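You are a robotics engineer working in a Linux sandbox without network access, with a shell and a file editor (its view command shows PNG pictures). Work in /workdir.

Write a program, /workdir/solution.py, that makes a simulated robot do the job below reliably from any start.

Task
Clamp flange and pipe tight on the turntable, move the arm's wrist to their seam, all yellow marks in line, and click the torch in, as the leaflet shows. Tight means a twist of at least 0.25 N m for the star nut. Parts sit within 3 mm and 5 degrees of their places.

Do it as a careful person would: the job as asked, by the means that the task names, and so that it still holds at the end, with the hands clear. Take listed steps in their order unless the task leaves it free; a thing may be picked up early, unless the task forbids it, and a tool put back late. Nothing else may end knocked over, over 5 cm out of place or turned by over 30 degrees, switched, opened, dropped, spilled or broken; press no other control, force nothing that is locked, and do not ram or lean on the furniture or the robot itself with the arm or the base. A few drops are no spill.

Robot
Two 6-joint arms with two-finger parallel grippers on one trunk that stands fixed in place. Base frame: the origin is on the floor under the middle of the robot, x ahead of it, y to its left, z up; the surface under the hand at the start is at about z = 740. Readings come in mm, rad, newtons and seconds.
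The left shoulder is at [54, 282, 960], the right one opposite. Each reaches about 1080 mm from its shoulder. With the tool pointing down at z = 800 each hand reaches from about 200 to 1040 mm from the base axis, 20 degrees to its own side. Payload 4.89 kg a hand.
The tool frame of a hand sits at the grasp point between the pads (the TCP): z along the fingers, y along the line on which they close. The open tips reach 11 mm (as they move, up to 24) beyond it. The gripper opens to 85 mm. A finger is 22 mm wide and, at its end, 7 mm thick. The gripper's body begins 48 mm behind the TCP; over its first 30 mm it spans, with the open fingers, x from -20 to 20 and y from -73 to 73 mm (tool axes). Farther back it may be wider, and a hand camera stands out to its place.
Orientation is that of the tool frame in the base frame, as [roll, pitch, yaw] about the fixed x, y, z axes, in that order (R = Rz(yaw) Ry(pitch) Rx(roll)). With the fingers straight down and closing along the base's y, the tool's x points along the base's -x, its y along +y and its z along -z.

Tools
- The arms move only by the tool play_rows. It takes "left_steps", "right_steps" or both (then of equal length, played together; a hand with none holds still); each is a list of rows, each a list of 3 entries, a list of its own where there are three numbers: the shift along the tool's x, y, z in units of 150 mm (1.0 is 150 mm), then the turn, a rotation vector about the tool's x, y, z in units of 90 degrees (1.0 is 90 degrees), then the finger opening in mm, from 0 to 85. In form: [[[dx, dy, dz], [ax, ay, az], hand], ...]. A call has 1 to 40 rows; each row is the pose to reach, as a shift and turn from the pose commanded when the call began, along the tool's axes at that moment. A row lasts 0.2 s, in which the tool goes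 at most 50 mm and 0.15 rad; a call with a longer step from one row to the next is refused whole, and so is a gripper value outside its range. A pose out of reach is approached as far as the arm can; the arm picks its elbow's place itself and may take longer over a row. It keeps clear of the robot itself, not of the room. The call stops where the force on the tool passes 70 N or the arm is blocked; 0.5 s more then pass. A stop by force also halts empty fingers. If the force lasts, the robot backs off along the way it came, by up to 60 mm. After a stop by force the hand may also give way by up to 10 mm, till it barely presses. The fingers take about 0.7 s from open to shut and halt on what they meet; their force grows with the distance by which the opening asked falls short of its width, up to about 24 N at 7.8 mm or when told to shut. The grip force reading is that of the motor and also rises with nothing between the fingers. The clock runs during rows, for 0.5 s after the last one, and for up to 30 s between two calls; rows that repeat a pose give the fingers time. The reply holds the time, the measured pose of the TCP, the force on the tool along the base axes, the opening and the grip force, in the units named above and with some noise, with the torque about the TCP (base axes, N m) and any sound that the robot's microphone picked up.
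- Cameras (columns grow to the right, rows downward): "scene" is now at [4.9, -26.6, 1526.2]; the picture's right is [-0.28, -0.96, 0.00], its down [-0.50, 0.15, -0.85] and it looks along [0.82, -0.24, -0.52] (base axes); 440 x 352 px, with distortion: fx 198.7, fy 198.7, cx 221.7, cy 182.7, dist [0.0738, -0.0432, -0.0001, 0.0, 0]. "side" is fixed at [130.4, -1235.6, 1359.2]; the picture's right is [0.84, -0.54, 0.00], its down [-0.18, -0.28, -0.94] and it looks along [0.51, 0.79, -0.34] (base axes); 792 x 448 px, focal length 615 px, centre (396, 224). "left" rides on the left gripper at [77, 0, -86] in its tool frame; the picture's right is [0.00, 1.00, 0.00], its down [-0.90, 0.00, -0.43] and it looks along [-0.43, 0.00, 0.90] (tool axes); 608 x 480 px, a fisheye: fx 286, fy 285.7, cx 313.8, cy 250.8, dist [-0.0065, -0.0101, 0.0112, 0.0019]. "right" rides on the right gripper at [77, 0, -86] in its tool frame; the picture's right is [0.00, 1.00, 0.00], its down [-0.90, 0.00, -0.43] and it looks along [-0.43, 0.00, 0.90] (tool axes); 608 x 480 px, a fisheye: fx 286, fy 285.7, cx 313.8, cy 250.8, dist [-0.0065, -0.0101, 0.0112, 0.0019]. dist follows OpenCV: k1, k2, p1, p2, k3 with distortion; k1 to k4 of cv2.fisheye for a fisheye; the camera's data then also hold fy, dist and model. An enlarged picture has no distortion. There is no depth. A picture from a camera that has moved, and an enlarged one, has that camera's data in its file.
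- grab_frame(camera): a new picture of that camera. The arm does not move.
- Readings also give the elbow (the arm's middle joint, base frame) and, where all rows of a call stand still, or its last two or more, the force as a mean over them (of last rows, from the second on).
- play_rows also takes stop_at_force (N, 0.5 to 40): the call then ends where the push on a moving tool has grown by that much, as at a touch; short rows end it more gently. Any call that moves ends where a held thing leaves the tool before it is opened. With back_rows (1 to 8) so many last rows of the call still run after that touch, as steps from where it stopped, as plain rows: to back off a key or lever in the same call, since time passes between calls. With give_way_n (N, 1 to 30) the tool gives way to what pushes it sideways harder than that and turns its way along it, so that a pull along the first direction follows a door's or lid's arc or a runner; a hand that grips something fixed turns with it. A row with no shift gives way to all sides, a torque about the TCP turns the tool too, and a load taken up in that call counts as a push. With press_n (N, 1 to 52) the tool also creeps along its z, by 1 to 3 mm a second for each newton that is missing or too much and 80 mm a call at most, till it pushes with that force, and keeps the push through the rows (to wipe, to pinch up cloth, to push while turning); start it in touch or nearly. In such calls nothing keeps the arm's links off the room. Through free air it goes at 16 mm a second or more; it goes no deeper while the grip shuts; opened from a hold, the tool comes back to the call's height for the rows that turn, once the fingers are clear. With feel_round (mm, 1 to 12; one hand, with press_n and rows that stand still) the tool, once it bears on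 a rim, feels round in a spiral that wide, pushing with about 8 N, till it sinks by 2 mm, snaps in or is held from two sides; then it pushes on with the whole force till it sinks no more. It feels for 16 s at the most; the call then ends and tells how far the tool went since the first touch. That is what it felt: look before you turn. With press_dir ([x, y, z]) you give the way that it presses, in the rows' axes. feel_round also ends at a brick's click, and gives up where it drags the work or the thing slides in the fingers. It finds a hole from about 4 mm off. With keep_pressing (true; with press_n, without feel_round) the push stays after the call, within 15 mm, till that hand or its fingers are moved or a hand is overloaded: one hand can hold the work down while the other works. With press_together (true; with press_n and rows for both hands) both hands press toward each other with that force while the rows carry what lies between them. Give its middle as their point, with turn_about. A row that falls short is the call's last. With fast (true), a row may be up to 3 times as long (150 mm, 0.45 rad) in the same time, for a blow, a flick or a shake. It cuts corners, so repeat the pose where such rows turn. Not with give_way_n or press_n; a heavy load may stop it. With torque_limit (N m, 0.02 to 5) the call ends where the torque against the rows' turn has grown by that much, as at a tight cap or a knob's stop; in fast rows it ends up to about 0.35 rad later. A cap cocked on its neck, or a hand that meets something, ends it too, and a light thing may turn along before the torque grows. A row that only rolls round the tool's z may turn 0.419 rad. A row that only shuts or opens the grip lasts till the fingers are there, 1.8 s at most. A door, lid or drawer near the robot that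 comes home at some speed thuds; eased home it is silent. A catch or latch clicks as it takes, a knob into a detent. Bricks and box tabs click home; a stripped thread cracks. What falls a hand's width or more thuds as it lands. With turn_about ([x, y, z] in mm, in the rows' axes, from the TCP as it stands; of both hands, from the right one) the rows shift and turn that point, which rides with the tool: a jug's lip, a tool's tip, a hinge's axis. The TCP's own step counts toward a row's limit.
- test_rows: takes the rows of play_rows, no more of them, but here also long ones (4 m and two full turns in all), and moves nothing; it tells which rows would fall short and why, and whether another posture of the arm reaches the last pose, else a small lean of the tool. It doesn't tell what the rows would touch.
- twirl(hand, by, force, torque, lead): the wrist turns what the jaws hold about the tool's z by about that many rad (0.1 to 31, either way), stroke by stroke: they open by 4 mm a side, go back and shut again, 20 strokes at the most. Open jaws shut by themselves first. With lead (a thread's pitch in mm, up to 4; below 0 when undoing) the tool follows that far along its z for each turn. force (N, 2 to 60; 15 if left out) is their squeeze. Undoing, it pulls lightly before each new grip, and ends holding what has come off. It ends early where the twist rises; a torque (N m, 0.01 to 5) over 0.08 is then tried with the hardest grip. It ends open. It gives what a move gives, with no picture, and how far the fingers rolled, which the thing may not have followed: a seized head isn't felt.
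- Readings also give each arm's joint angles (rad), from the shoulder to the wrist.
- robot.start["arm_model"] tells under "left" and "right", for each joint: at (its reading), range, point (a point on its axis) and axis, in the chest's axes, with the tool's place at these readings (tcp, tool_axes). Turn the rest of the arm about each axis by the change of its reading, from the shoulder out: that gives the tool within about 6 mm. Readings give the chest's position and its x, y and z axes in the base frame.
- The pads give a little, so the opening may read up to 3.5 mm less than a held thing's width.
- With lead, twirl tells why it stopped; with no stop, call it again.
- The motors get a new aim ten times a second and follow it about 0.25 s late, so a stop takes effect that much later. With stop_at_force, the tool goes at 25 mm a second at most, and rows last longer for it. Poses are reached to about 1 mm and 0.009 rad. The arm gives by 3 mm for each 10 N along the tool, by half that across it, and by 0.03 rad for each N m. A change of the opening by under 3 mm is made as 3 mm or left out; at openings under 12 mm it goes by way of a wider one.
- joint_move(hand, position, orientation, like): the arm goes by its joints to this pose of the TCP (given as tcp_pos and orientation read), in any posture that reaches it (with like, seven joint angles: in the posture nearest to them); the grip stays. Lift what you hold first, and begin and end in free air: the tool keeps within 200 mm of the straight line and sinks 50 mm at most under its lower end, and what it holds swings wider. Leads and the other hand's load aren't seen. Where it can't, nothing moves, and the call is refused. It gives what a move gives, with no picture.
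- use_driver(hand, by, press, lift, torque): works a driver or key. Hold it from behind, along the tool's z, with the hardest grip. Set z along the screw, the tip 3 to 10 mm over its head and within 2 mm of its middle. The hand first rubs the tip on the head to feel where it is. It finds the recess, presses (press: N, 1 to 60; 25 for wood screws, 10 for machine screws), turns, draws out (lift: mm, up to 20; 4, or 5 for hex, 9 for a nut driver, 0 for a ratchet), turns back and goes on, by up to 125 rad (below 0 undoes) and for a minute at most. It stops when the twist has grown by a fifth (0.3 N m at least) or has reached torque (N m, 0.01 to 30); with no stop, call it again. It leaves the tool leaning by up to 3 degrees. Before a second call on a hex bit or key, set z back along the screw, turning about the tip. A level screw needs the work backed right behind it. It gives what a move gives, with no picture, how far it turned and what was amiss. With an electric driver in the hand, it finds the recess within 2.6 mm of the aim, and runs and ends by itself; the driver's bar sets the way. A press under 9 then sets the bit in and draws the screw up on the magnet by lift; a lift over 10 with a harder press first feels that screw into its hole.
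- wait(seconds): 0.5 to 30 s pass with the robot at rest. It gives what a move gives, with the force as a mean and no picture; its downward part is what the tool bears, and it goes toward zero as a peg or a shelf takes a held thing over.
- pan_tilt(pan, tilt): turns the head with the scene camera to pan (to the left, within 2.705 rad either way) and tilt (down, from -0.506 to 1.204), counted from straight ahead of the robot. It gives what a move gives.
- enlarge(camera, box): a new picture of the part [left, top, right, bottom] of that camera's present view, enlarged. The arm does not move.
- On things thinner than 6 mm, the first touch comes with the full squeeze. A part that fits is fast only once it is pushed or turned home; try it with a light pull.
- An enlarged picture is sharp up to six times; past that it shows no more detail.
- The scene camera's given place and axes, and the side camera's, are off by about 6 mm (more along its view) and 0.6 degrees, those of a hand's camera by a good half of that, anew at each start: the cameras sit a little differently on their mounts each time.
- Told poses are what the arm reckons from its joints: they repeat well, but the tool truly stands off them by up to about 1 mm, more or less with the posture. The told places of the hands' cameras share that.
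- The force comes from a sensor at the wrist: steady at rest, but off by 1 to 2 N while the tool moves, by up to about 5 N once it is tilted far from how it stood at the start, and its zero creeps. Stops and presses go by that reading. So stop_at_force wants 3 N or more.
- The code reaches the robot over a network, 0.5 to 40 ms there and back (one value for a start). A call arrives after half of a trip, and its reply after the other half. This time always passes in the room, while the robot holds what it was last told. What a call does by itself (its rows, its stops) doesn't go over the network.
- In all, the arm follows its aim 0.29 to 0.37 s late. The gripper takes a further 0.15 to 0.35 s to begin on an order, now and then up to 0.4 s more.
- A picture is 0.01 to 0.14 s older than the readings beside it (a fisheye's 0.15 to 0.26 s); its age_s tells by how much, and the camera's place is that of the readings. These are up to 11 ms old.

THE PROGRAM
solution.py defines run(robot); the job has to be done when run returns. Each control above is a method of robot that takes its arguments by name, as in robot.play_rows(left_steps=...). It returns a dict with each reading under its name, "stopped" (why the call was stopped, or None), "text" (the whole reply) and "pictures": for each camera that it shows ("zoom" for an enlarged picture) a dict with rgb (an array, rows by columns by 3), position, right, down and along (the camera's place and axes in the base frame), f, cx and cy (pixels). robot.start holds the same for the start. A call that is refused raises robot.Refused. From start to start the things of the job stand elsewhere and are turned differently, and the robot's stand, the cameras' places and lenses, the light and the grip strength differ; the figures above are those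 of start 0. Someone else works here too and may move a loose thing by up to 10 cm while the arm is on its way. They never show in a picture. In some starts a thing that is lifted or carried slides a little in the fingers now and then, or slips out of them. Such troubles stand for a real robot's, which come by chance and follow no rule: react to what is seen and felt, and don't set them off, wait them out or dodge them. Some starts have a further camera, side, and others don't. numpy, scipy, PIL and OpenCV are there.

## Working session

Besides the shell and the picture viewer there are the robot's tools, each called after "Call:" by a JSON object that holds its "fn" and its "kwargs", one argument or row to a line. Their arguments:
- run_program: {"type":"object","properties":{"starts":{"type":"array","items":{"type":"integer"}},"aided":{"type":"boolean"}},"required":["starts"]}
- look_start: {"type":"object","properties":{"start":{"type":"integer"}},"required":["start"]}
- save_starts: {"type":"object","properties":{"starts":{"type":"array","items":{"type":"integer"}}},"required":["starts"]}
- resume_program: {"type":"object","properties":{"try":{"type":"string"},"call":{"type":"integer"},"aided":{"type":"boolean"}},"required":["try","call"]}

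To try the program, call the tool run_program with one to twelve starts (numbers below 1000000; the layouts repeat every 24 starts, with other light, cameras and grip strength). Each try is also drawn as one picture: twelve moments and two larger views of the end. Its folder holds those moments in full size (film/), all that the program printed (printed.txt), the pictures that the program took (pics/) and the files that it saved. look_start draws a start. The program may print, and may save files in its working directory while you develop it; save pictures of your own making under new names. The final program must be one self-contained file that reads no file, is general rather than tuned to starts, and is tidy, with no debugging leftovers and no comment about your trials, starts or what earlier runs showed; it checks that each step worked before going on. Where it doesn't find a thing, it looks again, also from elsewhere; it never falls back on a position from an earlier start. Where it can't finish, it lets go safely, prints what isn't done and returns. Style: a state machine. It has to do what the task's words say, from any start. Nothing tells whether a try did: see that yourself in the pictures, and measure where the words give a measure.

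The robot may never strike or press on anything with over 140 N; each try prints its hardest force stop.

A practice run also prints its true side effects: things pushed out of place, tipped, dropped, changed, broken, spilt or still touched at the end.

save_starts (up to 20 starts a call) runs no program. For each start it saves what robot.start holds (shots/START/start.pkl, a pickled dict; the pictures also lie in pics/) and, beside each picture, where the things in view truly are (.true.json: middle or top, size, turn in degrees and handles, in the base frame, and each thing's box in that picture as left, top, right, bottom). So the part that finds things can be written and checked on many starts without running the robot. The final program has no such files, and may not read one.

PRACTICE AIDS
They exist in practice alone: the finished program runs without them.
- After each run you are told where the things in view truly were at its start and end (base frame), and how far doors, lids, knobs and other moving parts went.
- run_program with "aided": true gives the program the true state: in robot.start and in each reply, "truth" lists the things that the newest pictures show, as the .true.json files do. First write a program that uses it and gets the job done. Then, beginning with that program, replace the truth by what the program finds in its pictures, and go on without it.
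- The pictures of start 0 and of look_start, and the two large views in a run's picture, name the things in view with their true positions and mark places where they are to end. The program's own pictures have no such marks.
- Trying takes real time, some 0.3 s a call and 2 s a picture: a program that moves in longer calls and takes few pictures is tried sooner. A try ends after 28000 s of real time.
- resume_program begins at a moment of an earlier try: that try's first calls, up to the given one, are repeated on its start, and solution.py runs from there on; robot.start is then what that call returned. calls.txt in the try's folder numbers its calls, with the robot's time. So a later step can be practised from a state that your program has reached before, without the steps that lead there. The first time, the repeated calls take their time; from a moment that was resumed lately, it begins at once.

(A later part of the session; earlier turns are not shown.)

View /workdir/runs/002_start0/leaf_scene.png

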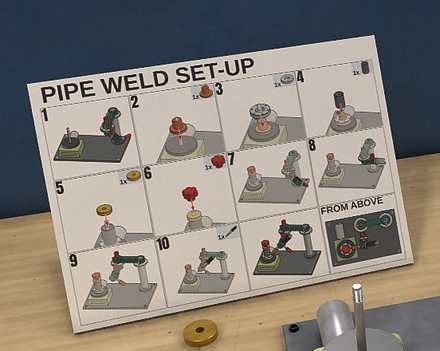

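View /workdir/runs/002_start0/leaf_side.png

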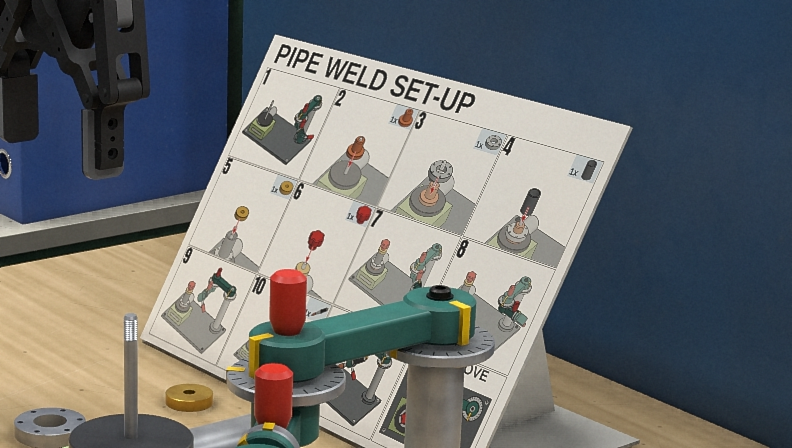

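View /workdir/runs/002_start0/rig_side.png

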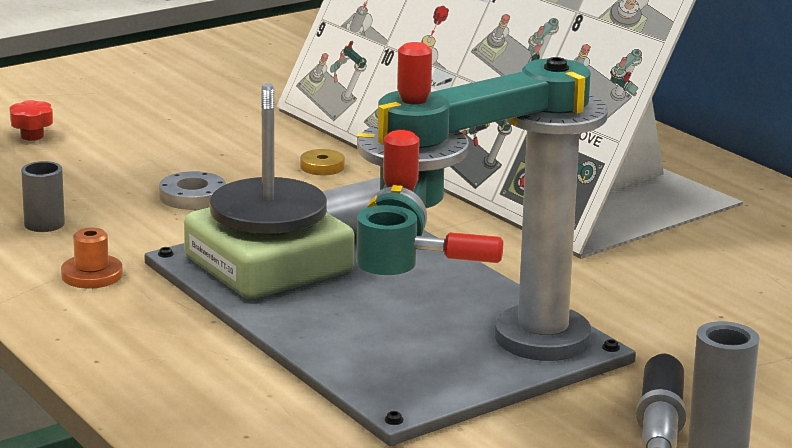

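View /workdir/runs/002_start0/torch_side.png

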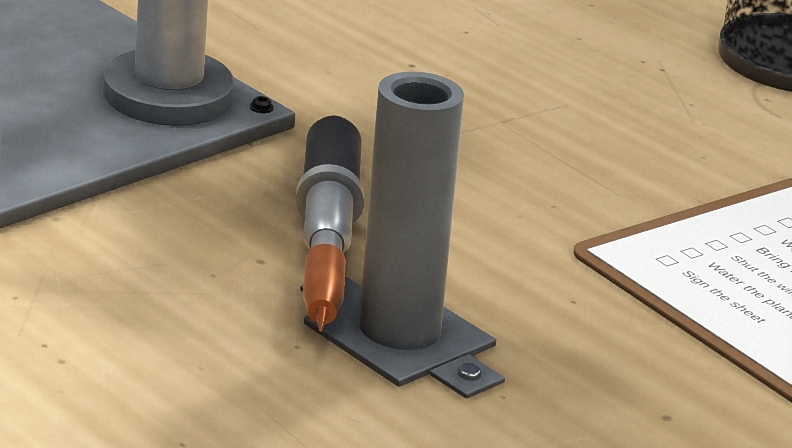

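View /workdir/runs/002_start0/parts_side.png

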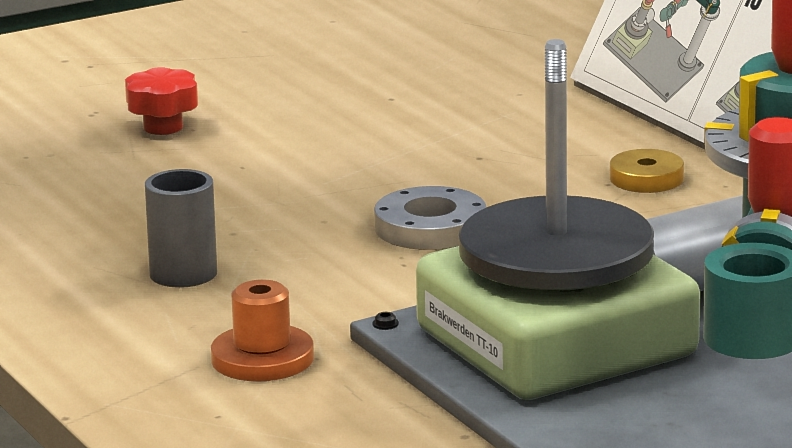

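View /workdir/runs/002_start0/rig_right.png

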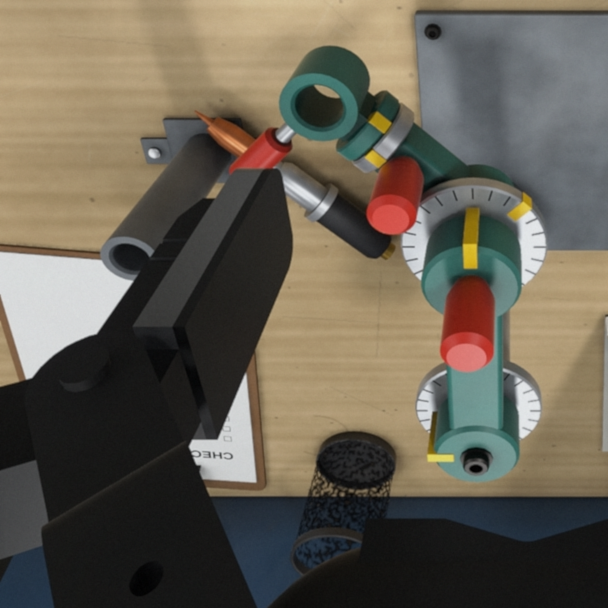

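View /workdir/runs/002_start0/film.png

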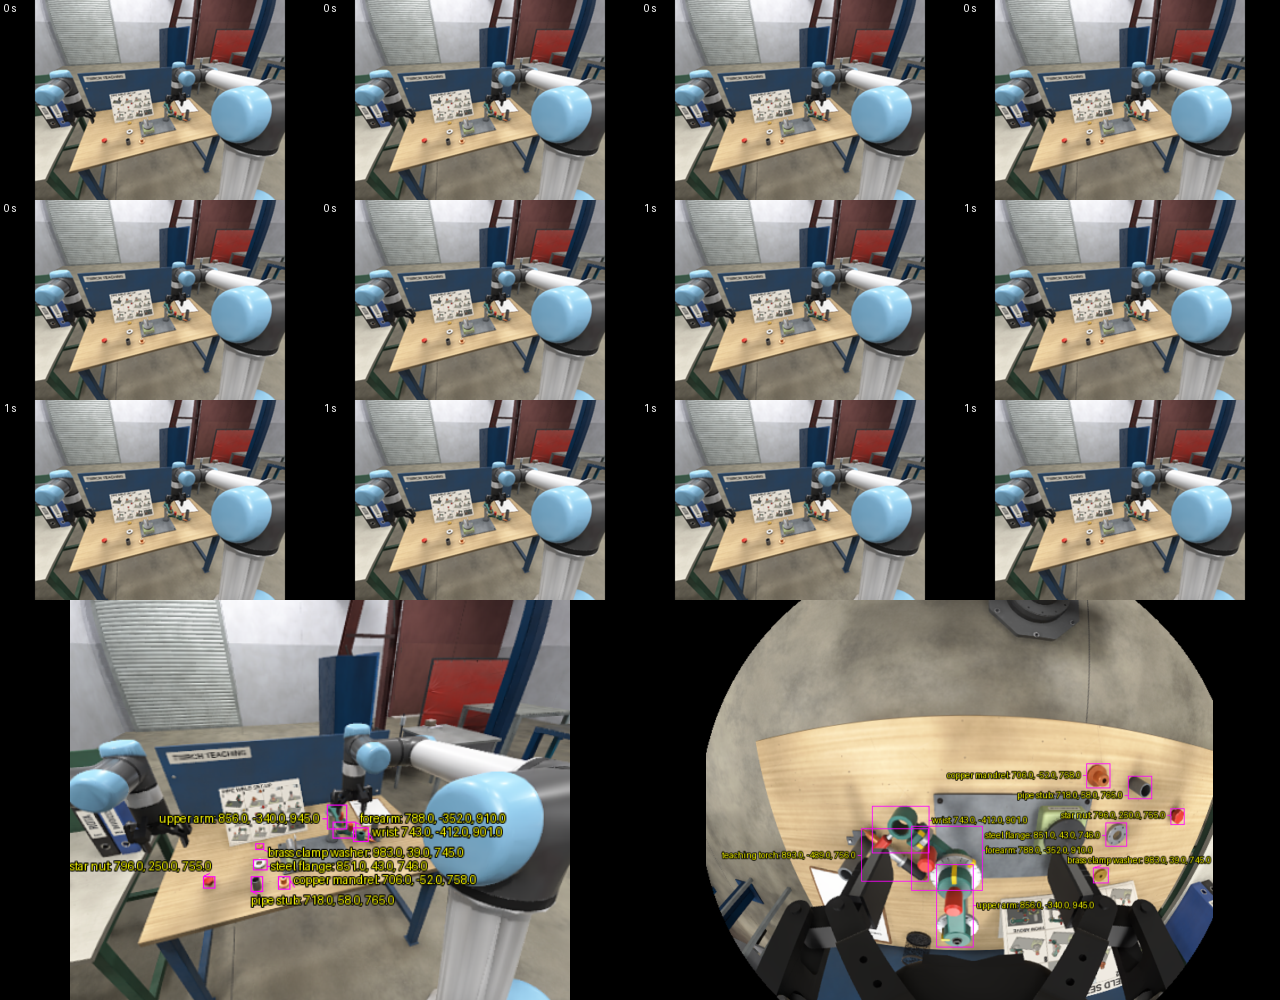

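```bash
cd /workdir; cat > lst.py <<'EOF'
import json,glob,pickle,os
for s in range(24):
    if not os.path.exists(f'shots/{s}'): continue
    th={}
    for f in glob.glob(f'shots/{s}/pics/*.true.json'):
        for t in json.load(open(f))['things']: th[t['name']]=t
    st=pickle.load(open(f'shots/{s}/start.pkl','rb'))
    print(s, list(st['pictures'].keys()), st['left_tcp_pos'], st['right_tcp_pos'], st['head pan, tilt'], st['chest position'])
    for n in sorted(th):
        t=th[n]
        print('    ',n,t['centre'],{k:v for k,v in t.items() if k in('yaw','tilt','now','pivot','axis','handles', 'foot_top_z')})
EOF
python3 lst.py
```

```text
0 ['scene', 'right', 'left', 'side'] [633.4, 262.3, 1090.8] [655.0, -321.7, 1091.0] [-0.284, 0.55] [-0.1, -0.1, 959.9]
     brass clamp washer [983.0, 39.0, 745.0] {'yaw': -174.0, 'tilt': 0, 'foot_top_z': [740.0, 750.0]}
     copper mandrel [706.0, -52.0, 758.0] {'yaw': -99.0, 'tilt': 0, 'foot_top_z': [740.0, 776.0]}
     forearm [788.0, -352.0, 910.0] {'handles': [[766.0, -375.0, 934.0]], 'axis': [0.0, 0.0, 1.0], 'pivot': [800.0, -340.0, 901.0], 'now': 45.0}
     pipe stub [718.0, 58.0, 765.0] {'yaw': -52.0, 'tilt': 0, 'foot_top_z': [740.0, 790.0]}
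     star nut [796.0, 250.0, 755.0] {'yaw': -110.0, 'tilt': 0, 'foot_top_z': [740.0, 770.0]}
     steel flange [851.0, 43.0, 746.0] {'yaw': 94.0, 'tilt': 0, 'foot_top_z': [740.0, 752.0]}
     teaching torch [893.0, -489.0, 756.0] {'yaw': -45.0, 'tilt': 90, 'foot_top_z': [734.0, 779.0]}
     upper arm [856.0, -340.0, 945.0] {'handles': [[800.0, -340.0, 976.0]], 'axis': [0.0, 0.0, 1.0], 'pivot': [920.0, -340.0, 940.0], 'now': 90.0}
     wrist [743.0, -412.0, 901.0] {'handles': [[767.0, -448.0, 901.0]], 'axis': [0.71, 0.71, 0.0], 'pivot': [730.0, -411.0, 901.0], 'now': 0.0}
1 ['scene', 'right', 'left', 'side'] [514.5, 222.2, 1142.4] [500.2, -252.8, 1135.2] [-0.136, 0.726] [-0.2, -0.0, 960.1]
     brass clamp washer [722.0, 191.0, 745.0] {'yaw': 83.0, 'tilt': 0, 'foot_top_z': [740.0, 750.0]}
     copper mandrel [844.0, 55.0, 758.0] {'yaw': 43.0, 'tilt': 0, 'foot_top_z': [740.0, 776.0]}
     forearm [788.0, -352.0, 910.0] {'handles': [[766.0, -375.0, 934.0]], 'axis': [0.0, 0.0, 1.0], 'pivot': [800.0, -340.0, 901.0], 'now': 45.0}
     pipe stub [939.0, 47.0, 765.0] {'yaw': 107.0, 'tilt': 0, 'foot_top_z': [740.0, 790.0]}
     star nut [872.0, 166.0, 755.0] {'yaw': -170.0, 'tilt': 0, 'foot_top_z': [740.0, 770.0]}
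     steel flange [728.0, 75.0, 746.0] {'yaw': 124.0, 'tilt': 0, 'foot_top_z': [740.0, 752.0]}
     teaching torch [908.0, -583.0, 756.0] {'yaw': -143.0, 'tilt': 90, 'foot_top_z': [740.0, 772.0]}
     upper arm [856.0, -340.0, 945.0] {'handles': [[800.0, -340.0, 976.0]], 'axis': [0.0, 0.0, 1.0], 'pivot': [920.0, -340.0, 940.0], 'now': 90.0}
     wrist [743.0, -412.0, 901.0] {'handles': [[767.0, -448.0, 901.0]], 'axis': [0.71, 0.71, 0.0], 'pivot': [730.0, -411.0, 901.0], 'now': 0.0}
2 ['scene', 'right', 'left', 'side'] [505.8, 241.4, 1166.4] [524.5, -197.4, 1156.4] [-0.201, 0.728] [-0.1, 0.0, 959.9]
     brass clamp washer [696.0, -28.0, 745.0] {'yaw': -7.0, 'tilt': 0, 'foot_top_z': [740.0, 750.0]}
     copper mandrel [736.0, 141.0, 758.0] {'yaw': 162.0, 'tilt': 0, 'foot_top_z': [740.0, 776.0]}
     forearm [788.0, -352.0, 910.0] {'handles': [[766.0, -375.0, 934.0]], 'axis': [0.0, 0.0, 1.0], 'pivot': [800.0, -340.0, 901.0], 'now': 45.0}
     pipe stub [907.0, 12.0, 765.0] {'yaw': 82.0, 'tilt': 0, 'foot_top_z': [740.0, 790.0]}
     star nut [750.0, 52.0, 755.0] {'yaw': 103.0, 'tilt': 0, 'foot_top_z': [740.0, 770.0]}
     steel flange [679.0, -191.0, 746.0] {'yaw': 37.0, 'tilt': 0, 'foot_top_z': [740.0, 752.0]}
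     teaching torch [822.0, -486.0, 756.0] {'yaw': -158.0, 'tilt': 90, 'foot_top_z': [740.0, 772.0]}
     upper arm [856.0, -340.0, 945.0] {'handles': [[800.0, -340.0, 976.0]], 'axis': [0.0, 0.0, 1.0], 'pivot': [920.0, -340.0, 940.0], 'now': 90.0}
     wrist [743.0, -412.0, 901.0] {'handles': [[767.0, -448.0, 901.0]], 'axis': [0.71, 0.71, 0.0], 'pivot': [730.0, -411.0, 901.0], 'now': 0.0}
3 ['scene', 'right', 'left', 'side'] [538.9, 153.7, 1076.5] [561.7, -363.3, 1079.9] [-0.117, 0.73] [0.1, -0.1, 959.7]
     brass clamp washer [674.0, -263.0, 745.0] {'yaw': -90.0, 'tilt': 0, 'foot_top_z': [740.0, 750.0]}
     copper mandrel [682.0, -50.0, 758.0] {'yaw': 112.0, 'tilt': 0, 'foot_top_z': [740.0, 776.0]}
     forearm [788.0, -452.0, 910.0] {'handles': [[766.0, -475.0, 934.0]], 'axis': [0.0, 0.0, 1.0], 'pivot': [800.0, -440.0, 901.0], 'now': 45.0}
     pipe stub [810.0, 100.0, 765.0] {'yaw': 31.0, 'tilt': 0, 'foot_top_z': [740.0, 790.0]}
     star nut [679.0, 38.0, 755.0] {'yaw': -146.0, 'tilt': 0, 'foot_top_z': [740.0, 770.0]}
     steel flange [863.0, -20.0, 746.0] {'yaw': -2.0, 'tilt': 0, 'foot_top_z': [740.0, 752.0]}
     teaching torch [861.0, -600.0, 754.0] {'yaw': 129.0, 'tilt': 85, 'foot_top_z': [727.0, 782.0]}
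     upper arm [856.0, -440.0, 945.0] {'handles': [[800.0, -440.0, 976.0]], 'axis': [0.0, 0.0, 1.0], 'pivot': [920.0, -440.0, 940.0], 'now': 90.0}
     wrist [743.0, -512.0, 901.0] {'handles': [[767.0, -548.0, 901.0]], 'axis': [0.71, 0.71, 0.0], 'pivot': [730.0, -511.0, 901.0], 'now': 0.0}
4 ['scene', 'right', 'left', 'side'] [615.6, 340.9, 1064.5] [514.1, -223.7, 1151.1] [-0.257, 0.768] [0.1, 0.1, 960.1]
     brass clamp washer [786.0, 217.0, 745.0] {'yaw': 154.0, 'tilt': 0, 'foot_top_z': [740.0, 750.0]}
     copper mandrel [753.0, 144.0, 758.0] {'yaw': 108.0, 'tilt': 0, 'foot_top_z': [740.0, 776.0]}
     forearm [838.0, -302.0, 910.0] {'handles': [[816.0, -325.0, 934.0]], 'axis': [0.0, 0.0, 1.0], 'pivot': [850.0, -290.0, 901.0], 'now': 45.0}
     pipe stub [884.0, 116.0, 765.0] {'yaw': -170.0, 'tilt': 0, 'foot_top_z': [740.0, 790.0]}
     star nut [751.0, 35.0, 755.0] {'yaw': 14.0, 'tilt': 0, 'foot_top_z': [740.0, 770.0]}
     steel flange [715.0, -36.0, 746.0] {'yaw': -85.0, 'tilt': 0, 'foot_top_z': [740.0, 752.0]}
     teaching torch [777.0, -596.0, 756.0] {'yaw': -115.0, 'tilt': 90, 'foot_top_z': [740.0, 772.0]}
     upper arm [906.0, -290.0, 945.0] {'handles': [[850.0, -290.0, 976.0]], 'axis': [0.0, 0.0, 1.0], 'pivot': [970.0, -290.0, 940.0], 'now': 90.0}
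     wrist [793.0, -362.0, 901.0] {'handles': [[817.0, -398.0, 901.0]], 'axis': [0.71, 0.71, 0.0], 'pivot': [780.0, -361.0, 901.0], 'now': 0.0}
5 ['scene', 'right', 'left', 'side'] [575.8, 178.6, 1129.8] [510.0, -233.0, 1080.4] [-0.101, 0.588] [-0.0, -0.0, 959.9]
     brass clamp washer [875.0, 37.0, 745.0] {'yaw': -107.0, 'tilt': 0, 'foot_top_z': [740.0, 750.0]}
     copper mandrel [838.0, -34.0, 758.0] {'yaw': -101.0, 'tilt': 0, 'foot_top_z': [740.0, 776.0]}
     forearm [788.0, -402.0, 910.0] {'handles': [[766.0, -425.0, 934.0]], 'axis': [0.0, 0.0, 1.0], 'pivot': [800.0, -390.0, 901.0], 'now': 45.0}
     pipe stub [701.0, 83.0, 765.0] {'yaw': 128.0, 'tilt': 0, 'foot_top_z': [740.0, 790.0]}
     star nut [731.0, -68.0, 755.0] {'yaw': -116.0, 'tilt': 0, 'foot_top_z': [740.0, 770.0]}
     steel flange [783.0, 75.0, 746.0] {'yaw': -12.0, 'tilt': 0, 'foot_top_z': [740.0, 752.0]}
     teaching torch [903.0, -629.0, 756.0] {'yaw': -117.0, 'tilt': 90, 'foot_top_z': [740.0, 772.0]}
     upper arm [856.0, -390.0, 945.0] {'handles': [[800.0, -390.0, 976.0]], 'axis': [0.0, 0.0, 1.0], 'pivot': [920.0, -390.0, 940.0], 'now': 90.0}
     wrist [743.0, -462.0, 901.0] {'handles': [[767.0, -498.0, 901.0]], 'axis': [0.71, 0.71, 0.0], 'pivot': [730.0, -461.0, 901.0], 'now': 0.0}
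6 ['scene', 'right', 'left', 'side'] [496.8, 260.6, 1094.1] [542.4, -141.9, 1080.0] [0.126, 0.625] [0.1, 0.0, 960.3]
     brass clamp washer [837.0, 190.0, 745.0] {'yaw': 149.0, 'tilt': 0, 'foot_top_z': [740.0, 750.0]}
     copper mandrel [855.0, 89.0, 758.0] {'yaw': -64.0, 'tilt': 0, 'foot_top_z': [740.0, 776.0]}
     forearm [788.0, -302.0, 910.0] {'handles': [[766.0, -325.0, 934.0]], 'axis': [0.0, 0.0, 1.0], 'pivot': [800.0, -290.0, 901.0], 'now': 45.0}
     pipe stub [662.0, 218.0, 765.0] {'yaw': -118.0, 'tilt': 0, 'foot_top_z': [740.0, 790.0]}
     star nut [691.0, 4.0, 755.0] {'yaw': 166.0, 'tilt': 0, 'foot_top_z': [740.0, 770.0]}
     steel flange [675.0, -139.0, 746.0] {'yaw': -159.0, 'tilt': 0, 'foot_top_z': [740.0, 752.0]}
     teaching torch [1042.0, -404.0, 756.0] {'yaw': -7.0, 'tilt': 90, 'foot_top_z': [740.0, 772.0]}
     upper arm [856.0, -290.0, 945.0] {'handles': [[800.0, -290.0, 976.0]], 'axis': [0.0, 0.0, 1.0], 'pivot': [920.0, -290.0, 940.0], 'now': 90.0}
     wrist [743.0, -362.0, 901.0] {'handles': [[767.0, -398.0, 901.0]], 'axis': [0.71, 0.71, 0.0], 'pivot': [730.0, -361.0, 901.0], 'now': 0.0}
7 ['scene', 'right', 'left', 'side'] [514.4, 224.3, 1094.1] [538.3, -155.2, 1071.7] [-0.014, 0.588] [0.2, 0.1, 960.2]
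     brass clamp washer [693.0, -197.0, 745.0] {'yaw': -74.0, 'tilt': 0, 'foot_top_z': [740.0, 750.0]}
     copper mandrel [853.0, 97.0, 758.0] {'yaw': -42.0, 'tilt': 0, 'foot_top_z': [740.0, 776.0]}
     forearm [788.0, -302.0, 910.0] {'handles': [[766.0, -325.0, 934.0]], 'axis': [0.0, 0.0, 1.0], 'pivot': [800.0, -290.0, 901.0], 'now': 45.0}
     pipe stub [813.0, 237.0, 765.0] {'yaw': -88.0, 'tilt': 0, 'foot_top_z': [740.0, 790.0]}
     star nut [682.0, 43.0, 755.0] {'yaw': 95.0, 'tilt': 0, 'foot_top_z': [740.0, 770.0]}
     steel flange [671.0, -36.0, 746.0] {'yaw': 93.0, 'tilt': 0, 'foot_top_z': [740.0, 752.0]}
     teaching torch [906.0, -453.0, 756.0] {'yaw': -112.0, 'tilt': 90, 'foot_top_z': [737.0, 775.0]}
     upper arm [856.0, -290.0, 945.0] {'handles': [[800.0, -290.0, 976.0]], 'axis': [0.0, 0.0, 1.0], 'pivot': [920.0, -290.0, 940.0], 'now': 90.0}
     wrist [743.0, -362.0, 901.0] {'handles': [[767.0, -398.0, 901.0]], 'axis': [0.71, 0.71, 0.0], 'pivot': [730.0, -361.0, 901.0], 'now': 0.0}
8 ['scene', 'right', 'left', 'side'] [500.4, 253.1, 1142.4] [520.9, -207.4, 1152.2] [-0.038, 0.682] [-0.1, -0.1, 960.0]
     brass clamp washer [740.0, -22.0, 745.0] {'yaw': -12.0, 'tilt': 0, 'foot_top_z': [740.0, 750.0]}
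     copper mandrel [832.0, 105.0, 758.0] {'yaw': 34.0, 'tilt': 0, 'foot_top_z': [740.0, 776.0]}
     forearm [838.0, -252.0, 910.0] {'handles': [[816.0, -275.0, 934.0]], 'axis': [0.0, 0.0, 1.0], 'pivot': [850.0, -240.0, 901.0], 'now': 45.0}
     pipe stub [925.0, 173.0, 765.0] {'yaw': 66.0, 'tilt': 0, 'foot_top_z': [740.0, 790.0]}
     star nut [965.0, 256.0, 755.0] {'yaw': -66.0, 'tilt': 0, 'foot_top_z': [740.0, 770.0]}
     steel flange [836.0, 190.0, 746.0] {'yaw': -86.0, 'tilt': 0, 'foot_top_z': [740.0, 752.0]}
     teaching torch [857.0, -449.0, 754.0] {'yaw': -154.0, 'tilt': 86, 'foot_top_z': [729.0, 780.0]}
     upper arm [906.0, -240.0, 945.0] {'handles': [[850.0, -240.0, 976.0]], 'axis': [0.0, 0.0, 1.0], 'pivot': [970.0, -240.0, 940.0], 'now': 90.0}
     wrist [793.0, -312.0, 901.0] {'handles': [[817.0, -348.0, 901.0]], 'axis': [0.71, 0.71, 0.0], 'pivot': [780.0, -311.0, 901.0], 'now': 0.0}
9 ['scene', 'right', 'left', 'side'] [525.5, 195.4, 1163.9] [631.7, -284.8, 1093.1] [-0.244, 0.738] [0.1, -0.0, 960.1]
     brass clamp washer [910.0, 128.0, 745.0] {'yaw': -10.0, 'tilt': 0, 'foot_top_z': [740.0, 750.0]}
     copper mandrel [847.0, 16.0, 758.0] {'yaw': -178.0, 'tilt': 0, 'foot_top_z': [740.0, 776.0]}
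     forearm [788.0, -352.0, 910.0] {'handles': [[766.0, -375.0, 934.0]], 'axis': [0.0, 0.0, 1.0], 'pivot': [800.0, -340.0, 901.0], 'now': 45.0}
     pipe stub [927.0, 22.0, 765.0] {'yaw': -140.0, 'tilt': 0, 'foot_top_z': [740.0, 790.0]}
     star nut [956.0, 220.0, 755.0] {'yaw': -24.0, 'tilt': 0, 'foot_top_z': [740.0, 770.0]}
     steel flange [687.0, -36.0, 746.0] {'yaw': 108.0, 'tilt': 0, 'foot_top_z': [740.0, 752.0]}
     teaching torch [801.0, -510.0, 756.0] {'yaw': 110.0, 'tilt': 90, 'foot_top_z': [740.0, 772.0]}
     upper arm [856.0, -340.0, 945.0] {'handles': [[800.0, -340.0, 976.0]], 'axis': [0.0, 0.0, 1.0], 'pivot': [920.0, -340.0, 940.0], 'now': 90.0}
     wrist [743.0, -412.0, 901.0] {'handles': [[767.0, -448.0, 901.0]], 'axis': [0.71, 0.71, 0.0], 'pivot': [730.0, -411.0, 901.0], 'now': 0.0}
10 ['scene', 'right', 'left', 'side'] [517.0, 217.0, 1131.6] [638.4, -249.5, 1087.3] [-0.099, 0.588] [0.1, 0.0, 960.0]
     brass clamp washer [663.0, 129.0, 745.0] {'yaw': -106.0, 'tilt': 0, 'foot_top_z': [740.0, 750.0]}
     copper mandrel [803.0, 180.0, 758.0] {'yaw': -149.0, 'tilt': 0, 'foot_top_z': [740.0, 776.0]}
     forearm [788.0, -352.0, 910.0] {'handles': [[766.0, -375.0, 934.0]], 'axis': [0.0, 0.0, 1.0], 'pivot': [800.0, -340.0, 901.0], 'now': 45.0}
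     pipe stub [687.0, 15.0, 765.0] {'yaw': -1.0, 'tilt': 0, 'foot_top_z': [740.0, 790.0]}
     star nut [989.0, 139.0, 755.0] {'yaw': 39.0, 'tilt': 0, 'foot_top_z': [740.0, 770.0]}
     steel flange [679.0, -217.0, 746.0] {'yaw': 27.0, 'tilt': 0, 'foot_top_z': [740.0, 752.0]}
     teaching torch [865.0, -473.0, 756.0] {'yaw': 29.0, 'tilt': 90, 'foot_top_z': [740.0, 772.0]}
     upper arm [856.0, -340.0, 945.0] {'handles': [[800.0, -340.0, 976.0]], 'axis': [0.0, 0.0, 1.0], 'pivot': [920.0, -340.0, 940.0], 'now': 90.0}
     wrist [743.0, -412.0, 901.0] {'handles': [[767.0, -448.0, 901.0]], 'axis': [0.71, 0.71, 0.0], 'pivot': [730.0, -411.0, 901.0], 'now': 0.0}
11 ['scene', 'right', 'left', 'side'] [572.9, 195.1, 1153.2] [662.7, -385.8, 1073.6] [-0.346, 0.754] [-0.0, -0.0, 960.1]
     brass clamp washer [848.0, 77.0, 745.0] {'yaw': -144.0, 'tilt': 0, 'foot_top_z': [740.0, 750.0]}
     copper mandrel [654.0, -19.0, 758.0] {'yaw': -2.0, 'tilt': 0, 'foot_top_z': [740.0, 776.0]}
     forearm [788.0, -352.0, 910.0] {'handles': [[766.0, -375.0, 934.0]], 'axis': [0.0, 0.0, 1.0], 'pivot': [800.0, -340.0, 901.0], 'now': 45.0}
     pipe stub [929.0, -11.0, 765.0] {'yaw': 58.0, 'tilt': 0, 'foot_top_z': [740.0, 790.0]}
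     star nut [730.0, 140.0, 755.0] {'yaw': -137.0, 'tilt': 0, 'foot_top_z': [740.0, 770.0]}
     steel flange [715.0, -121.0, 746.0] {'yaw': -150.0, 'tilt': 0, 'foot_top_z': [740.0, 752.0]}
     teaching torch [782.0, -682.0, 756.0] {'yaw': -162.0, 'tilt': 90, 'foot_top_z': [740.0, 772.0]}
     upper arm [856.0, -340.0, 945.0] {'handles': [[800.0, -340.0, 976.0]], 'axis': [0.0, 0.0, 1.0], 'pivot': [920.0, -340.0, 940.0], 'now': 90.0}
     wrist [743.0, -412.0, 901.0] {'handles': [[767.0, -448.0, 901.0]], 'axis': [0.71, 0.71, 0.0], 'pivot': [730.0, -411.0, 901.0], 'now': 0.0}
12 ['scene', 'right', 'left', 'side'] [468.1, 78.2, 1173.0] [673.9, -432.9, 1091.8] [-0.33, 0.74] [0.1, -0.1, 959.9]
     brass clamp washer [689.0, 37.0, 745.0] {'yaw': -82.0, 'tilt': 0, 'foot_top_z': [740.0, 750.0]}
     copper mandrel [713.0, -50.0, 758.0] {'yaw': -82.0, 'tilt': 0, 'foot_top_z': [740.0, 776.0]}
     forearm [788.0, -452.0, 910.0] {'handles': [[766.0, -475.0, 934.0]], 'axis': [0.0, 0.0, 1.0], 'pivot': [800.0, -440.0, 901.0], 'now': 45.0}
     pipe stub [659.0, -267.0, 765.0] {'yaw': -170.0, 'tilt': 0, 'foot_top_z': [740.0, 790.0]}
     star nut [915.0, 114.0, 755.0] {'yaw': 130.0, 'tilt': 0, 'foot_top_z': [740.0, 770.0]}
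     steel flange [837.0, -97.0, 746.0] {'yaw': -119.0, 'tilt': 0, 'foot_top_z': [740.0, 752.0]}
     teaching torch [752.0, -740.0, 756.0] {'yaw': 72.0, 'tilt': 90, 'foot_top_z': [740.0, 772.0]}
     upper arm [855.0, -440.0, 945.0] {'handles': [[800.0, -440.0, 976.0]], 'axis': [0.0, 0.0, 1.0], 'pivot': [920.0, -440.0, 940.0], 'now': 90.0}
     wrist [743.0, -512.0, 901.0] {'handles': [[767.0, -548.0, 901.0]], 'axis': [0.71, 0.71, 0.0], 'pivot': [730.0, -511.0, 901.0], 'now': 0.0}
13 ['scene', 'right', 'left', 'side'] [613.2, 351.8, 1142.9] [517.1, -217.2, 1159.4] [0.063, 0.778] [-0.0, 0.2, 960.1]
     brass clamp washer [901.0, 71.0, 745.0] {'yaw': -89.0, 'tilt': 0, 'foot_top_z': [740.0, 750.0]}
     copper mandrel [747.0, 86.0, 758.0] {'yaw': 79.0, 'tilt': 0, 'foot_top_z': [740.0, 776.0]}
     forearm [788.0, -302.0, 910.0] {'handles': [[766.0, -325.0, 934.0]], 'axis': [0.0, 0.0, 1.0], 'pivot': [800.0, -290.0, 901.0], 'now': 45.0}
     pipe stub [947.0, 198.0, 765.0] {'yaw': 121.0, 'tilt': 0, 'foot_top_z': [740.0, 790.0]}
     star nut [866.0, 153.0, 755.0] {'yaw': 3.0, 'tilt': 0, 'foot_top_z': [740.0, 770.0]}
     steel flange [684.0, -47.0, 746.0] {'yaw': 135.0, 'tilt': 0, 'foot_top_z': [740.0, 752.0]}
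     teaching torch [1032.0, -304.0, 756.0] {'yaw': 94.0, 'tilt': 90, 'foot_top_z': [740.0, 772.0]}
     upper arm [856.0, -290.0, 945.0] {'handles': [[800.0, -290.0, 976.0]], 'axis': [0.0, 0.0, 1.0], 'pivot': [920.0, -290.0, 940.0], 'now': 90.0}
     wrist [743.0, -362.0, 901.0] {'handles': [[767.0, -398.0, 901.0]], 'axis': [0.71, 0.71, 0.0], 'pivot': [730.0, -361.0, 901.0], 'now': 0.0}
14 ['scene', 'right', 'left', 'side'] [527.2, 191.3, 1136.1] [518.8, -213.3, 1163.7] [-0.152, 0.74] [0.1, -0.1, 959.9]
     brass clamp washer [796.0, 36.0, 745.0] {'yaw': -122.0, 'tilt': 0, 'foot_top_z': [740.0, 750.0]}
     copper mandrel [682.0, 34.0, 758.0] {'yaw': 18.0, 'tilt': 0, 'foot_top_z': [740.0, 776.0]}
     forearm [788.0, -352.0, 910.0] {'handles': [[766.0, -375.0, 934.0]], 'axis': [0.0, 0.0, 1.0], 'pivot': [800.0, -340.0, 901.0], 'now': 45.0}
     pipe stub [810.0, 287.0, 765.0] {'yaw': -126.0, 'tilt': 0, 'foot_top_z': [740.0, 790.0]}
     star nut [673.0, -77.0, 755.0] {'yaw': 17.0, 'tilt': 0, 'foot_top_z': [740.0, 770.0]}
     steel flange [856.0, 174.0, 746.0] {'yaw': -104.0, 'tilt': 0, 'foot_top_z': [740.0, 752.0]}
     teaching torch [778.0, -494.0, 756.0] {'yaw': -118.0, 'tilt': 90, 'foot_top_z': [734.0, 778.0]}
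     upper arm [856.0, -340.0, 945.0] {'handles': [[800.0, -340.0, 976.0]], 'axis': [0.0, 0.0, 1.0], 'pivot': [920.0, -340.0, 940.0], 'now': 90.0}
     wrist [743.0, -412.0, 901.0] {'handles': [[767.0, -448.0, 901.0]], 'axis': [0.71, 0.71, 0.0], 'pivot': [730.0, -411.0, 901.0], 'now': 0.0}
15 ['scene', 'right', 'left', 'side'] [604.8, 252.8, 1065.2] [541.4, -144.9, 1119.4] [-0.204, 0.606] [-0.2, 0.1, 960.0]
     brass clamp washer [695.0, 176.0, 745.0] {'yaw': 95.0, 'tilt': 0, 'foot_top_z': [740.0, 750.0]}
     copper mandrel [887.0, 233.0, 758.0] {'yaw': 88.0, 'tilt': 0, 'foot_top_z': [740.0, 776.0]}
     forearm [788.0, -352.0, 910.0] {'handles': [[766.0, -375.0, 934.0]], 'axis': [0.0, 0.0, 1.0], 'pivot': [800.0, -340.0, 901.0], 'now': 45.0}
     pipe stub [977.0, 154.0, 765.0] {'yaw': -169.0, 'tilt': 0, 'foot_top_z': [740.0, 790.0]}
     star nut [821.0, 5.0, 755.0] {'yaw': 166.0, 'tilt': 0, 'foot_top_z': [740.0, 770.0]}
     steel flange [663.0, -19.0, 746.0] {'yaw': 101.0, 'tilt': 0, 'foot_top_z': [740.0, 752.0]}
     teaching torch [874.0, -625.0, 756.0] {'yaw': 141.0, 'tilt': 90, 'foot_top_z': [740.0, 772.0]}
     upper arm [856.0, -340.0, 945.0] {'handles': [[800.0, -340.0, 976.0]], 'axis': [0.0, 0.0, 1.0], 'pivot': [920.0, -340.0, 940.0], 'now': 90.0}
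     wrist [743.0, -412.0, 901.0] {'handles': [[767.0, -448.0, 901.0]], 'axis': [0.71, 0.71, 0.0], 'pivot': [730.0, -411.0, 901.0], 'now': 0.0}
16 ['scene', 'right', 'left', 'side'] [542.2, 141.0, 1167.7] [505.4, -242.2, 1113.6] [-0.159, 0.723] [0.0, 0.1, 959.9]
     brass clamp washer [947.0, 62.0, 745.0] {'yaw': -9.0, 'tilt': 0, 'foot_top_z': [740.0, 750.0]}
     copper mandrel [790.0, 172.0, 758.0] {'yaw': 42.0, 'tilt': 0, 'foot_top_z': [740.0, 776.0]}
     forearm [788.0, -352.0, 910.0] {'handles': [[766.0, -375.0, 934.0]], 'axis': [0.0, 0.0, 1.0], 'pivot': [800.0, -340.0, 901.0], 'now': 45.0}
     pipe stub [718.0, 58.0, 765.0] {'yaw': 100.0, 'tilt': 0, 'foot_top_z': [740.0, 790.0]}
     star nut [655.0, -165.0, 755.0] {'yaw': 49.0, 'tilt': 0, 'foot_top_z': [740.0, 770.0]}
     steel flange [793.0, -1.0, 746.0] {'yaw': 31.0, 'tilt': 0, 'foot_top_z': [740.0, 752.0]}
     teaching torch [878.0, -500.0, 756.0] {'yaw': 48.0, 'tilt': 90, 'foot_top_z': [740.0, 772.0]}
     upper arm [856.0, -340.0, 945.0] {'handles': [[800.0, -340.0, 976.0]], 'axis': [0.0, 0.0, 1.0], 'pivot': [920.0, -340.0, 940.0], 'now': 90.0}
     wrist [743.0, -412.0, 901.0] {'handles': [[767.0, -448.0, 901.0]], 'axis': [0.71, 0.71, 0.0], 'pivot': [730.0, -411.0, 901.0], 'now': 0.0}
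17 ['scene', 'right', 'left', 'side'] [533.0, 172.6, 1143.0] [528.0, -274.0, 1114.5] [-0.124, 0.721] [-0.0, 0.2, 960.0]
     brass clamp washer [774.0, 10.0, 745.0] {'yaw': -159.0, 'tilt': 0, 'foot_top_z': [740.0, 750.0]}
     copper mandrel [877.0, 28.0, 758.0] {'yaw': 98.0, 'tilt': 0, 'foot_top_z': [740.0, 776.0]}
     forearm [788.0, -352.0, 910.0] {'handles': [[766.0, -375.0, 934.0]], 'axis': [0.0, 0.0, 1.0], 'pivot': [800.0, -340.0, 901.0], 'now': 45.0}
     pipe stub [668.0, -207.0, 765.0] {'yaw': -103.0, 'tilt': 0, 'foot_top_z': [740.0, 790.0]}
     star nut [924.0, 204.0, 755.0] {'yaw': -12.0, 'tilt': 0, 'foot_top_z': [740.0, 770.0]}
     steel flange [816.0, 171.0, 746.0] {'yaw': -164.0, 'tilt': 0, 'foot_top_z': [740.0, 752.0]}
     teaching torch [945.0, -457.0, 756.0] {'yaw': 93.0, 'tilt': 90, 'foot_top_z': [734.0, 778.0]}
     upper arm [856.0, -340.0, 945.0] {'handles': [[800.0, -340.0, 976.0]], 'axis': [0.0, 0.0, 1.0], 'pivot': [920.0, -340.0, 940.0], 'now': 90.0}
     wrist [743.0, -412.0, 901.0] {'handles': [[767.0, -448.0, 901.0]], 'axis': [0.71, 0.71, 0.0], 'pivot': [730.0, -411.0, 901.0], 'now': 0.0}
18 ['scene', 'right', 'left', 'side'] [521.1, 207.3, 1113.1] [537.9, -157.5, 1077.2] [-0.117, 0.719] [-0.0, 0.1, 959.9]
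     brass clamp washer [716.0, -125.0, 745.0] {'yaw': 100.0, 'tilt': 0, 'foot_top_z': [740.0, 750.0]}
     copper mandrel [832.0, 162.0, 758.0] {'yaw': -70.0, 'tilt': 0, 'foot_top_z': [740.0, 776.0]}
     forearm [788.0, -352.0, 910.0] {'handles': [[766.0, -375.0, 934.0]], 'axis': [0.0, 0.0, 1.0], 'pivot': [800.0, -340.0, 901.0], 'now': 45.0}
     pipe stub [707.0, 23.0, 765.0] {'yaw': -53.0, 'tilt': 0, 'foot_top_z': [740.0, 790.0]}
     star nut [921.0, 207.0, 755.0] {'yaw': -24.0, 'tilt': 0, 'foot_top_z': [740.0, 770.0]}
     steel flange [896.0, 34.0, 746.0] {'yaw': 4.0, 'tilt': 0, 'foot_top_z': [740.0, 752.0]}
     teaching torch [810.0, -390.0, 761.0] {'yaw': -179.0, 'tilt': 95, 'foot_top_z': [734.0, 788.0]}
     upper arm [856.0, -340.0, 945.0] {'handles': [[800.0, -340.0, 976.0]], 'axis': [0.0, 0.0, 1.0], 'pivot': [920.0, -340.0, 940.0], 'now': 90.0}
     wrist [743.0, -412.0, 901.0] {'handles': [[767.0, -448.0, 901.0]], 'axis': [0.71, 0.71, 0.0], 'pivot': [730.0, -411.0, 901.0], 'now': 0.0}
19 ['scene', 'right', 'left', 'side'] [549.2, 113.3, 1107.9] [555.6, -345.0, 1098.6] [-0.267, 0.749] [0.1, -0.1, 960.2]
     brass clamp washer [678.0, 140.0, 745.0] {'yaw': 150.0, 'tilt': 0, 'foot_top_z': [740.0, 750.0]}
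     copper mandrel [964.0, -59.0, 758.0] {'yaw': -175.0, 'tilt': 0, 'foot_top_z': [740.0, 776.0]}
     forearm [788.0, -402.0, 910.0] {'handles': [[766.0, -425.0, 934.0]], 'axis': [0.0, 0.0, 1.0], 'pivot': [800.0, -390.0, 901.0], 'now': 45.0}
     pipe stub [771.0, 150.0, 765.0] {'yaw': -25.0, 'tilt': 0, 'foot_top_z': [740.0, 790.0]}
     star nut [729.0, -186.0, 755.0] {'yaw': -149.0, 'tilt': 0, 'foot_top_z': [740.0, 770.0]}
     steel flange [931.0, 96.0, 746.0] {'yaw': -135.0, 'tilt': 0, 'foot_top_z': [740.0, 752.0]}
     teaching torch [761.0, -549.0, 756.0] {'yaw': 70.0, 'tilt': 90, 'foot_top_z': [740.0, 772.0]}
     upper arm [856.0, -390.0, 945.0] {'handles': [[800.0, -390.0, 976.0]], 'axis': [0.0, 0.0, 1.0], 'pivot': [920.0, -390.0, 940.0], 'now': 90.0}
     wrist [743.0, -462.0, 901.0] {'handles': [[767.0, -498.0, 901.0]], 'axis': [0.71, 0.71, 0.0], 'pivot': [730.0, -461.0, 901.0], 'now': 0.0}
```

```bash
cd /workdir; cat > mont.py <<'EOF'
import pickle,sys,numpy as np,json
from PIL import Image,ImageDraw
cam=sys.argv[1]; ids=[int(a) for a in sys.argv[3:]]
ims=[]
for s in ids:
    st=pickle.load(open(f'shots/{s}/start.pkl','rb'))
    im=Image.fromarray(st['pictures'][cam]['rgb'])
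    ImageDraw.Draw(im).text((5,5),str(s),fill=(255,255,0))
    ims.append(im)
w=max(i.width for i in ims);h=max(i.height for i in ims)
nc=3 if w<700 else 2
nr=(len(ims)+nc-1)//nc
M=Image.new('RGB',(w*nc,h*nr))
for k,i in enumerate(ims): M.paste(i,((k%nc)*w,(k//nc)*h))
M.save(sys.argv[2])
EOF
mkdir -p my; python3 mont.py side my/a.png 1 2 3 6 7 8;  python3 mont.py side my/b.png 11 12 13 14 17 18; python3 mont.py right my/c.png 1 3 6 8 13 18
python3 - <<'EOF'
import pickle
for s in range(20):
    st=pickle.load(open(f'/workdir/shots/{s}/start.pkl','rb'))
    print(s,[(c,p['rgb'].shape[:2],round(p['f']),p.get('model')) for c,p in st['pictures'].items()], st['right_orientation'], st['left_orientation'])
EOF
```

```text
0 [('scene', (352, 440), 199, 'radial'), ('right', (480, 608), 286, 'fisheye'), ('left', (480, 608), 286, 'fisheye'), ('side', (448, 792), 615, None)] [3.142, 0.0, 3.142] [-3.142, 0.002, 3.142]
1 [('scene', (352, 440), 201, 'radial'), ('right', (480, 608), 286, 'fisheye'), ('left', (480, 608), 286, 'fisheye'), ('side', (448, 792), 615, None)] [3.14, 0.004, -3.14] [-3.142, 0.0, -3.141]
2 [('scene', (352, 440), 215, 'radial'), ('right', (480, 608), 286, 'fisheye'), ('left', (480, 608), 286, 'fisheye'), ('side', (448, 792), 562, None)] [3.141, 0.0, -3.141] [3.141, 0.0, 3.14]
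3 [('scene', (352, 440), 200, 'radial'), ('right', (480, 608), 286, 'fisheye'), ('left', (480, 608), 286, 'fisheye'), ('side', (448, 792), 551, None)] [3.142, 0.0, -3.141] [-3.138, 0.0, -3.14]
4 [('scene', (352, 440), 204, 'radial'), ('right', (480, 608), 286, 'fisheye'), ('left', (480, 608), 286, 'fisheye'), ('side', (448, 792), 448, None)] [3.141, -0.002, 3.14] [-3.14, 0.0, 3.142]
5 [('scene', (352, 440), 211, 'radial'), ('right', (480, 608), 286, 'fisheye'), ('left', (480, 608), 286, 'fisheye'), ('side', (448, 792), 552, None)] [-3.142, 0.002, 3.14] [-3.141, 0.0, -3.142]
6 [('scene', (352, 440), 202, 'radial'), ('right', (480, 608), 286, 'fisheye'), ('left', (480, 608), 286, 'fisheye'), ('side', (448, 792), 615, None)] [3.142, 0.0, 3.14] [-3.141, 0.0, 3.141]
7 [('scene', (352, 440), 218, 'radial'), ('right', (480, 608), 286, 'fisheye'), ('left', (480, 608), 286, 'fisheye'), ('side', (448, 792), 596, None)] [-3.141, -0.002, 3.142] [3.14, 0.002, 3.142]
8 [('scene', (352, 440), 227, 'radial'), ('right', (480, 608), 286, 'fisheye'), ('left', (480, 608), 286, 'fisheye'), ('side', (448, 792), 615, None)] [-3.142, 0.0, -3.142] [-3.142, 0.0, -3.141]
9 [('scene', (352, 440), 200, 'radial'), ('right', (480, 608), 286, 'fisheye'), ('left', (480, 608), 286, 'fisheye'), ('side', (448, 792), 615, None)] [3.14, 0.002, 3.14] [-3.142, 0.0, 3.141]
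10 [('scene', (352, 440), 232, 'radial'), ('right', (480, 608), 286, 'fisheye'), ('left', (480, 608), 286, 'fisheye'), ('side', (448, 792), 615, None)] [3.141, 0.0, 3.141] [3.142, 0.0, -3.142]
11 [('scene', (352, 440), 204, 'radial'), ('right', (480, 608), 286, 'fisheye'), ('left', (480, 608), 286, 'fisheye'), ('side', (448, 792), 615, None)] [-3.14, 0.002, -3.141] [-3.14, 0.0, 3.141]
12 [('scene', (352, 440), 209, 'radial'), ('right', (480, 608), 286, 'fisheye'), ('left', (480, 608), 286, 'fisheye'), ('side', (448, 792), 615, None)] [-3.141, 0.0, -3.142] [3.141, 0.002, 3.141]
13 [('scene', (352, 440), 208, 'radial'), ('right', (480, 608), 286, 'fisheye'), ('left', (480, 608), 286, 'fisheye'), ('side', (448, 792), 615, None)] [3.141, 0.0, 3.14] [3.141, 0.0, 3.141]
14 [('scene', (352, 440), 199, 'radial'), ('right', (480, 608), 286, 'fisheye'), ('left', (480, 608), 286, 'fisheye'), ('side', (448, 792), 615, None)] [3.141, 0.0, 3.141] [-3.142, 0.0, -3.141]
15 [('scene', (352, 440), 234, 'radial'), ('right', (480, 608), 286, 'fisheye'), ('left', (480, 608), 286, 'fisheye'), ('side', (448, 792), 612, None)] [3.141, 0.0, -3.141] [-3.141, 0.0, 3.141]
16 [('scene', (352, 440), 208, 'radial'), ('right', (480, 608), 286, 'fisheye'), ('left', (480, 608), 286, 'fisheye'), ('side', (448, 792), 615, None)] [3.14, 0.002, 3.14] [3.141, 0.0, 3.14]
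17 [('scene', (352, 440), 203, 'radial'), ('right', (480, 608), 286, 'fisheye'), ('left', (480, 608), 286, 'fisheye'), ('side', (448, 792), 615, None)] [3.141, 0.0, -3.141] [-3.141, 0.0, -3.141]
18 [('scene', (352, 440), 198, 'radial'), ('right', (480, 608), 286, 'fisheye'), ('left', (480, 608), 286, 'fisheye'), ('side', (448, 792), 549, None)] [3.141, 0.0, -3.142] [3.141, 0.0, 3.141]
19 [('scene', (352, 440), 215, 'radial'), ('right', (480, 608), 286, 'fisheye'), ('left', (480, 608), 286, 'fisheye'), ('side', (448, 792), 544, None)] [3.14, -0.002, 3.14] [3.142, 0.0, -3.142]
```

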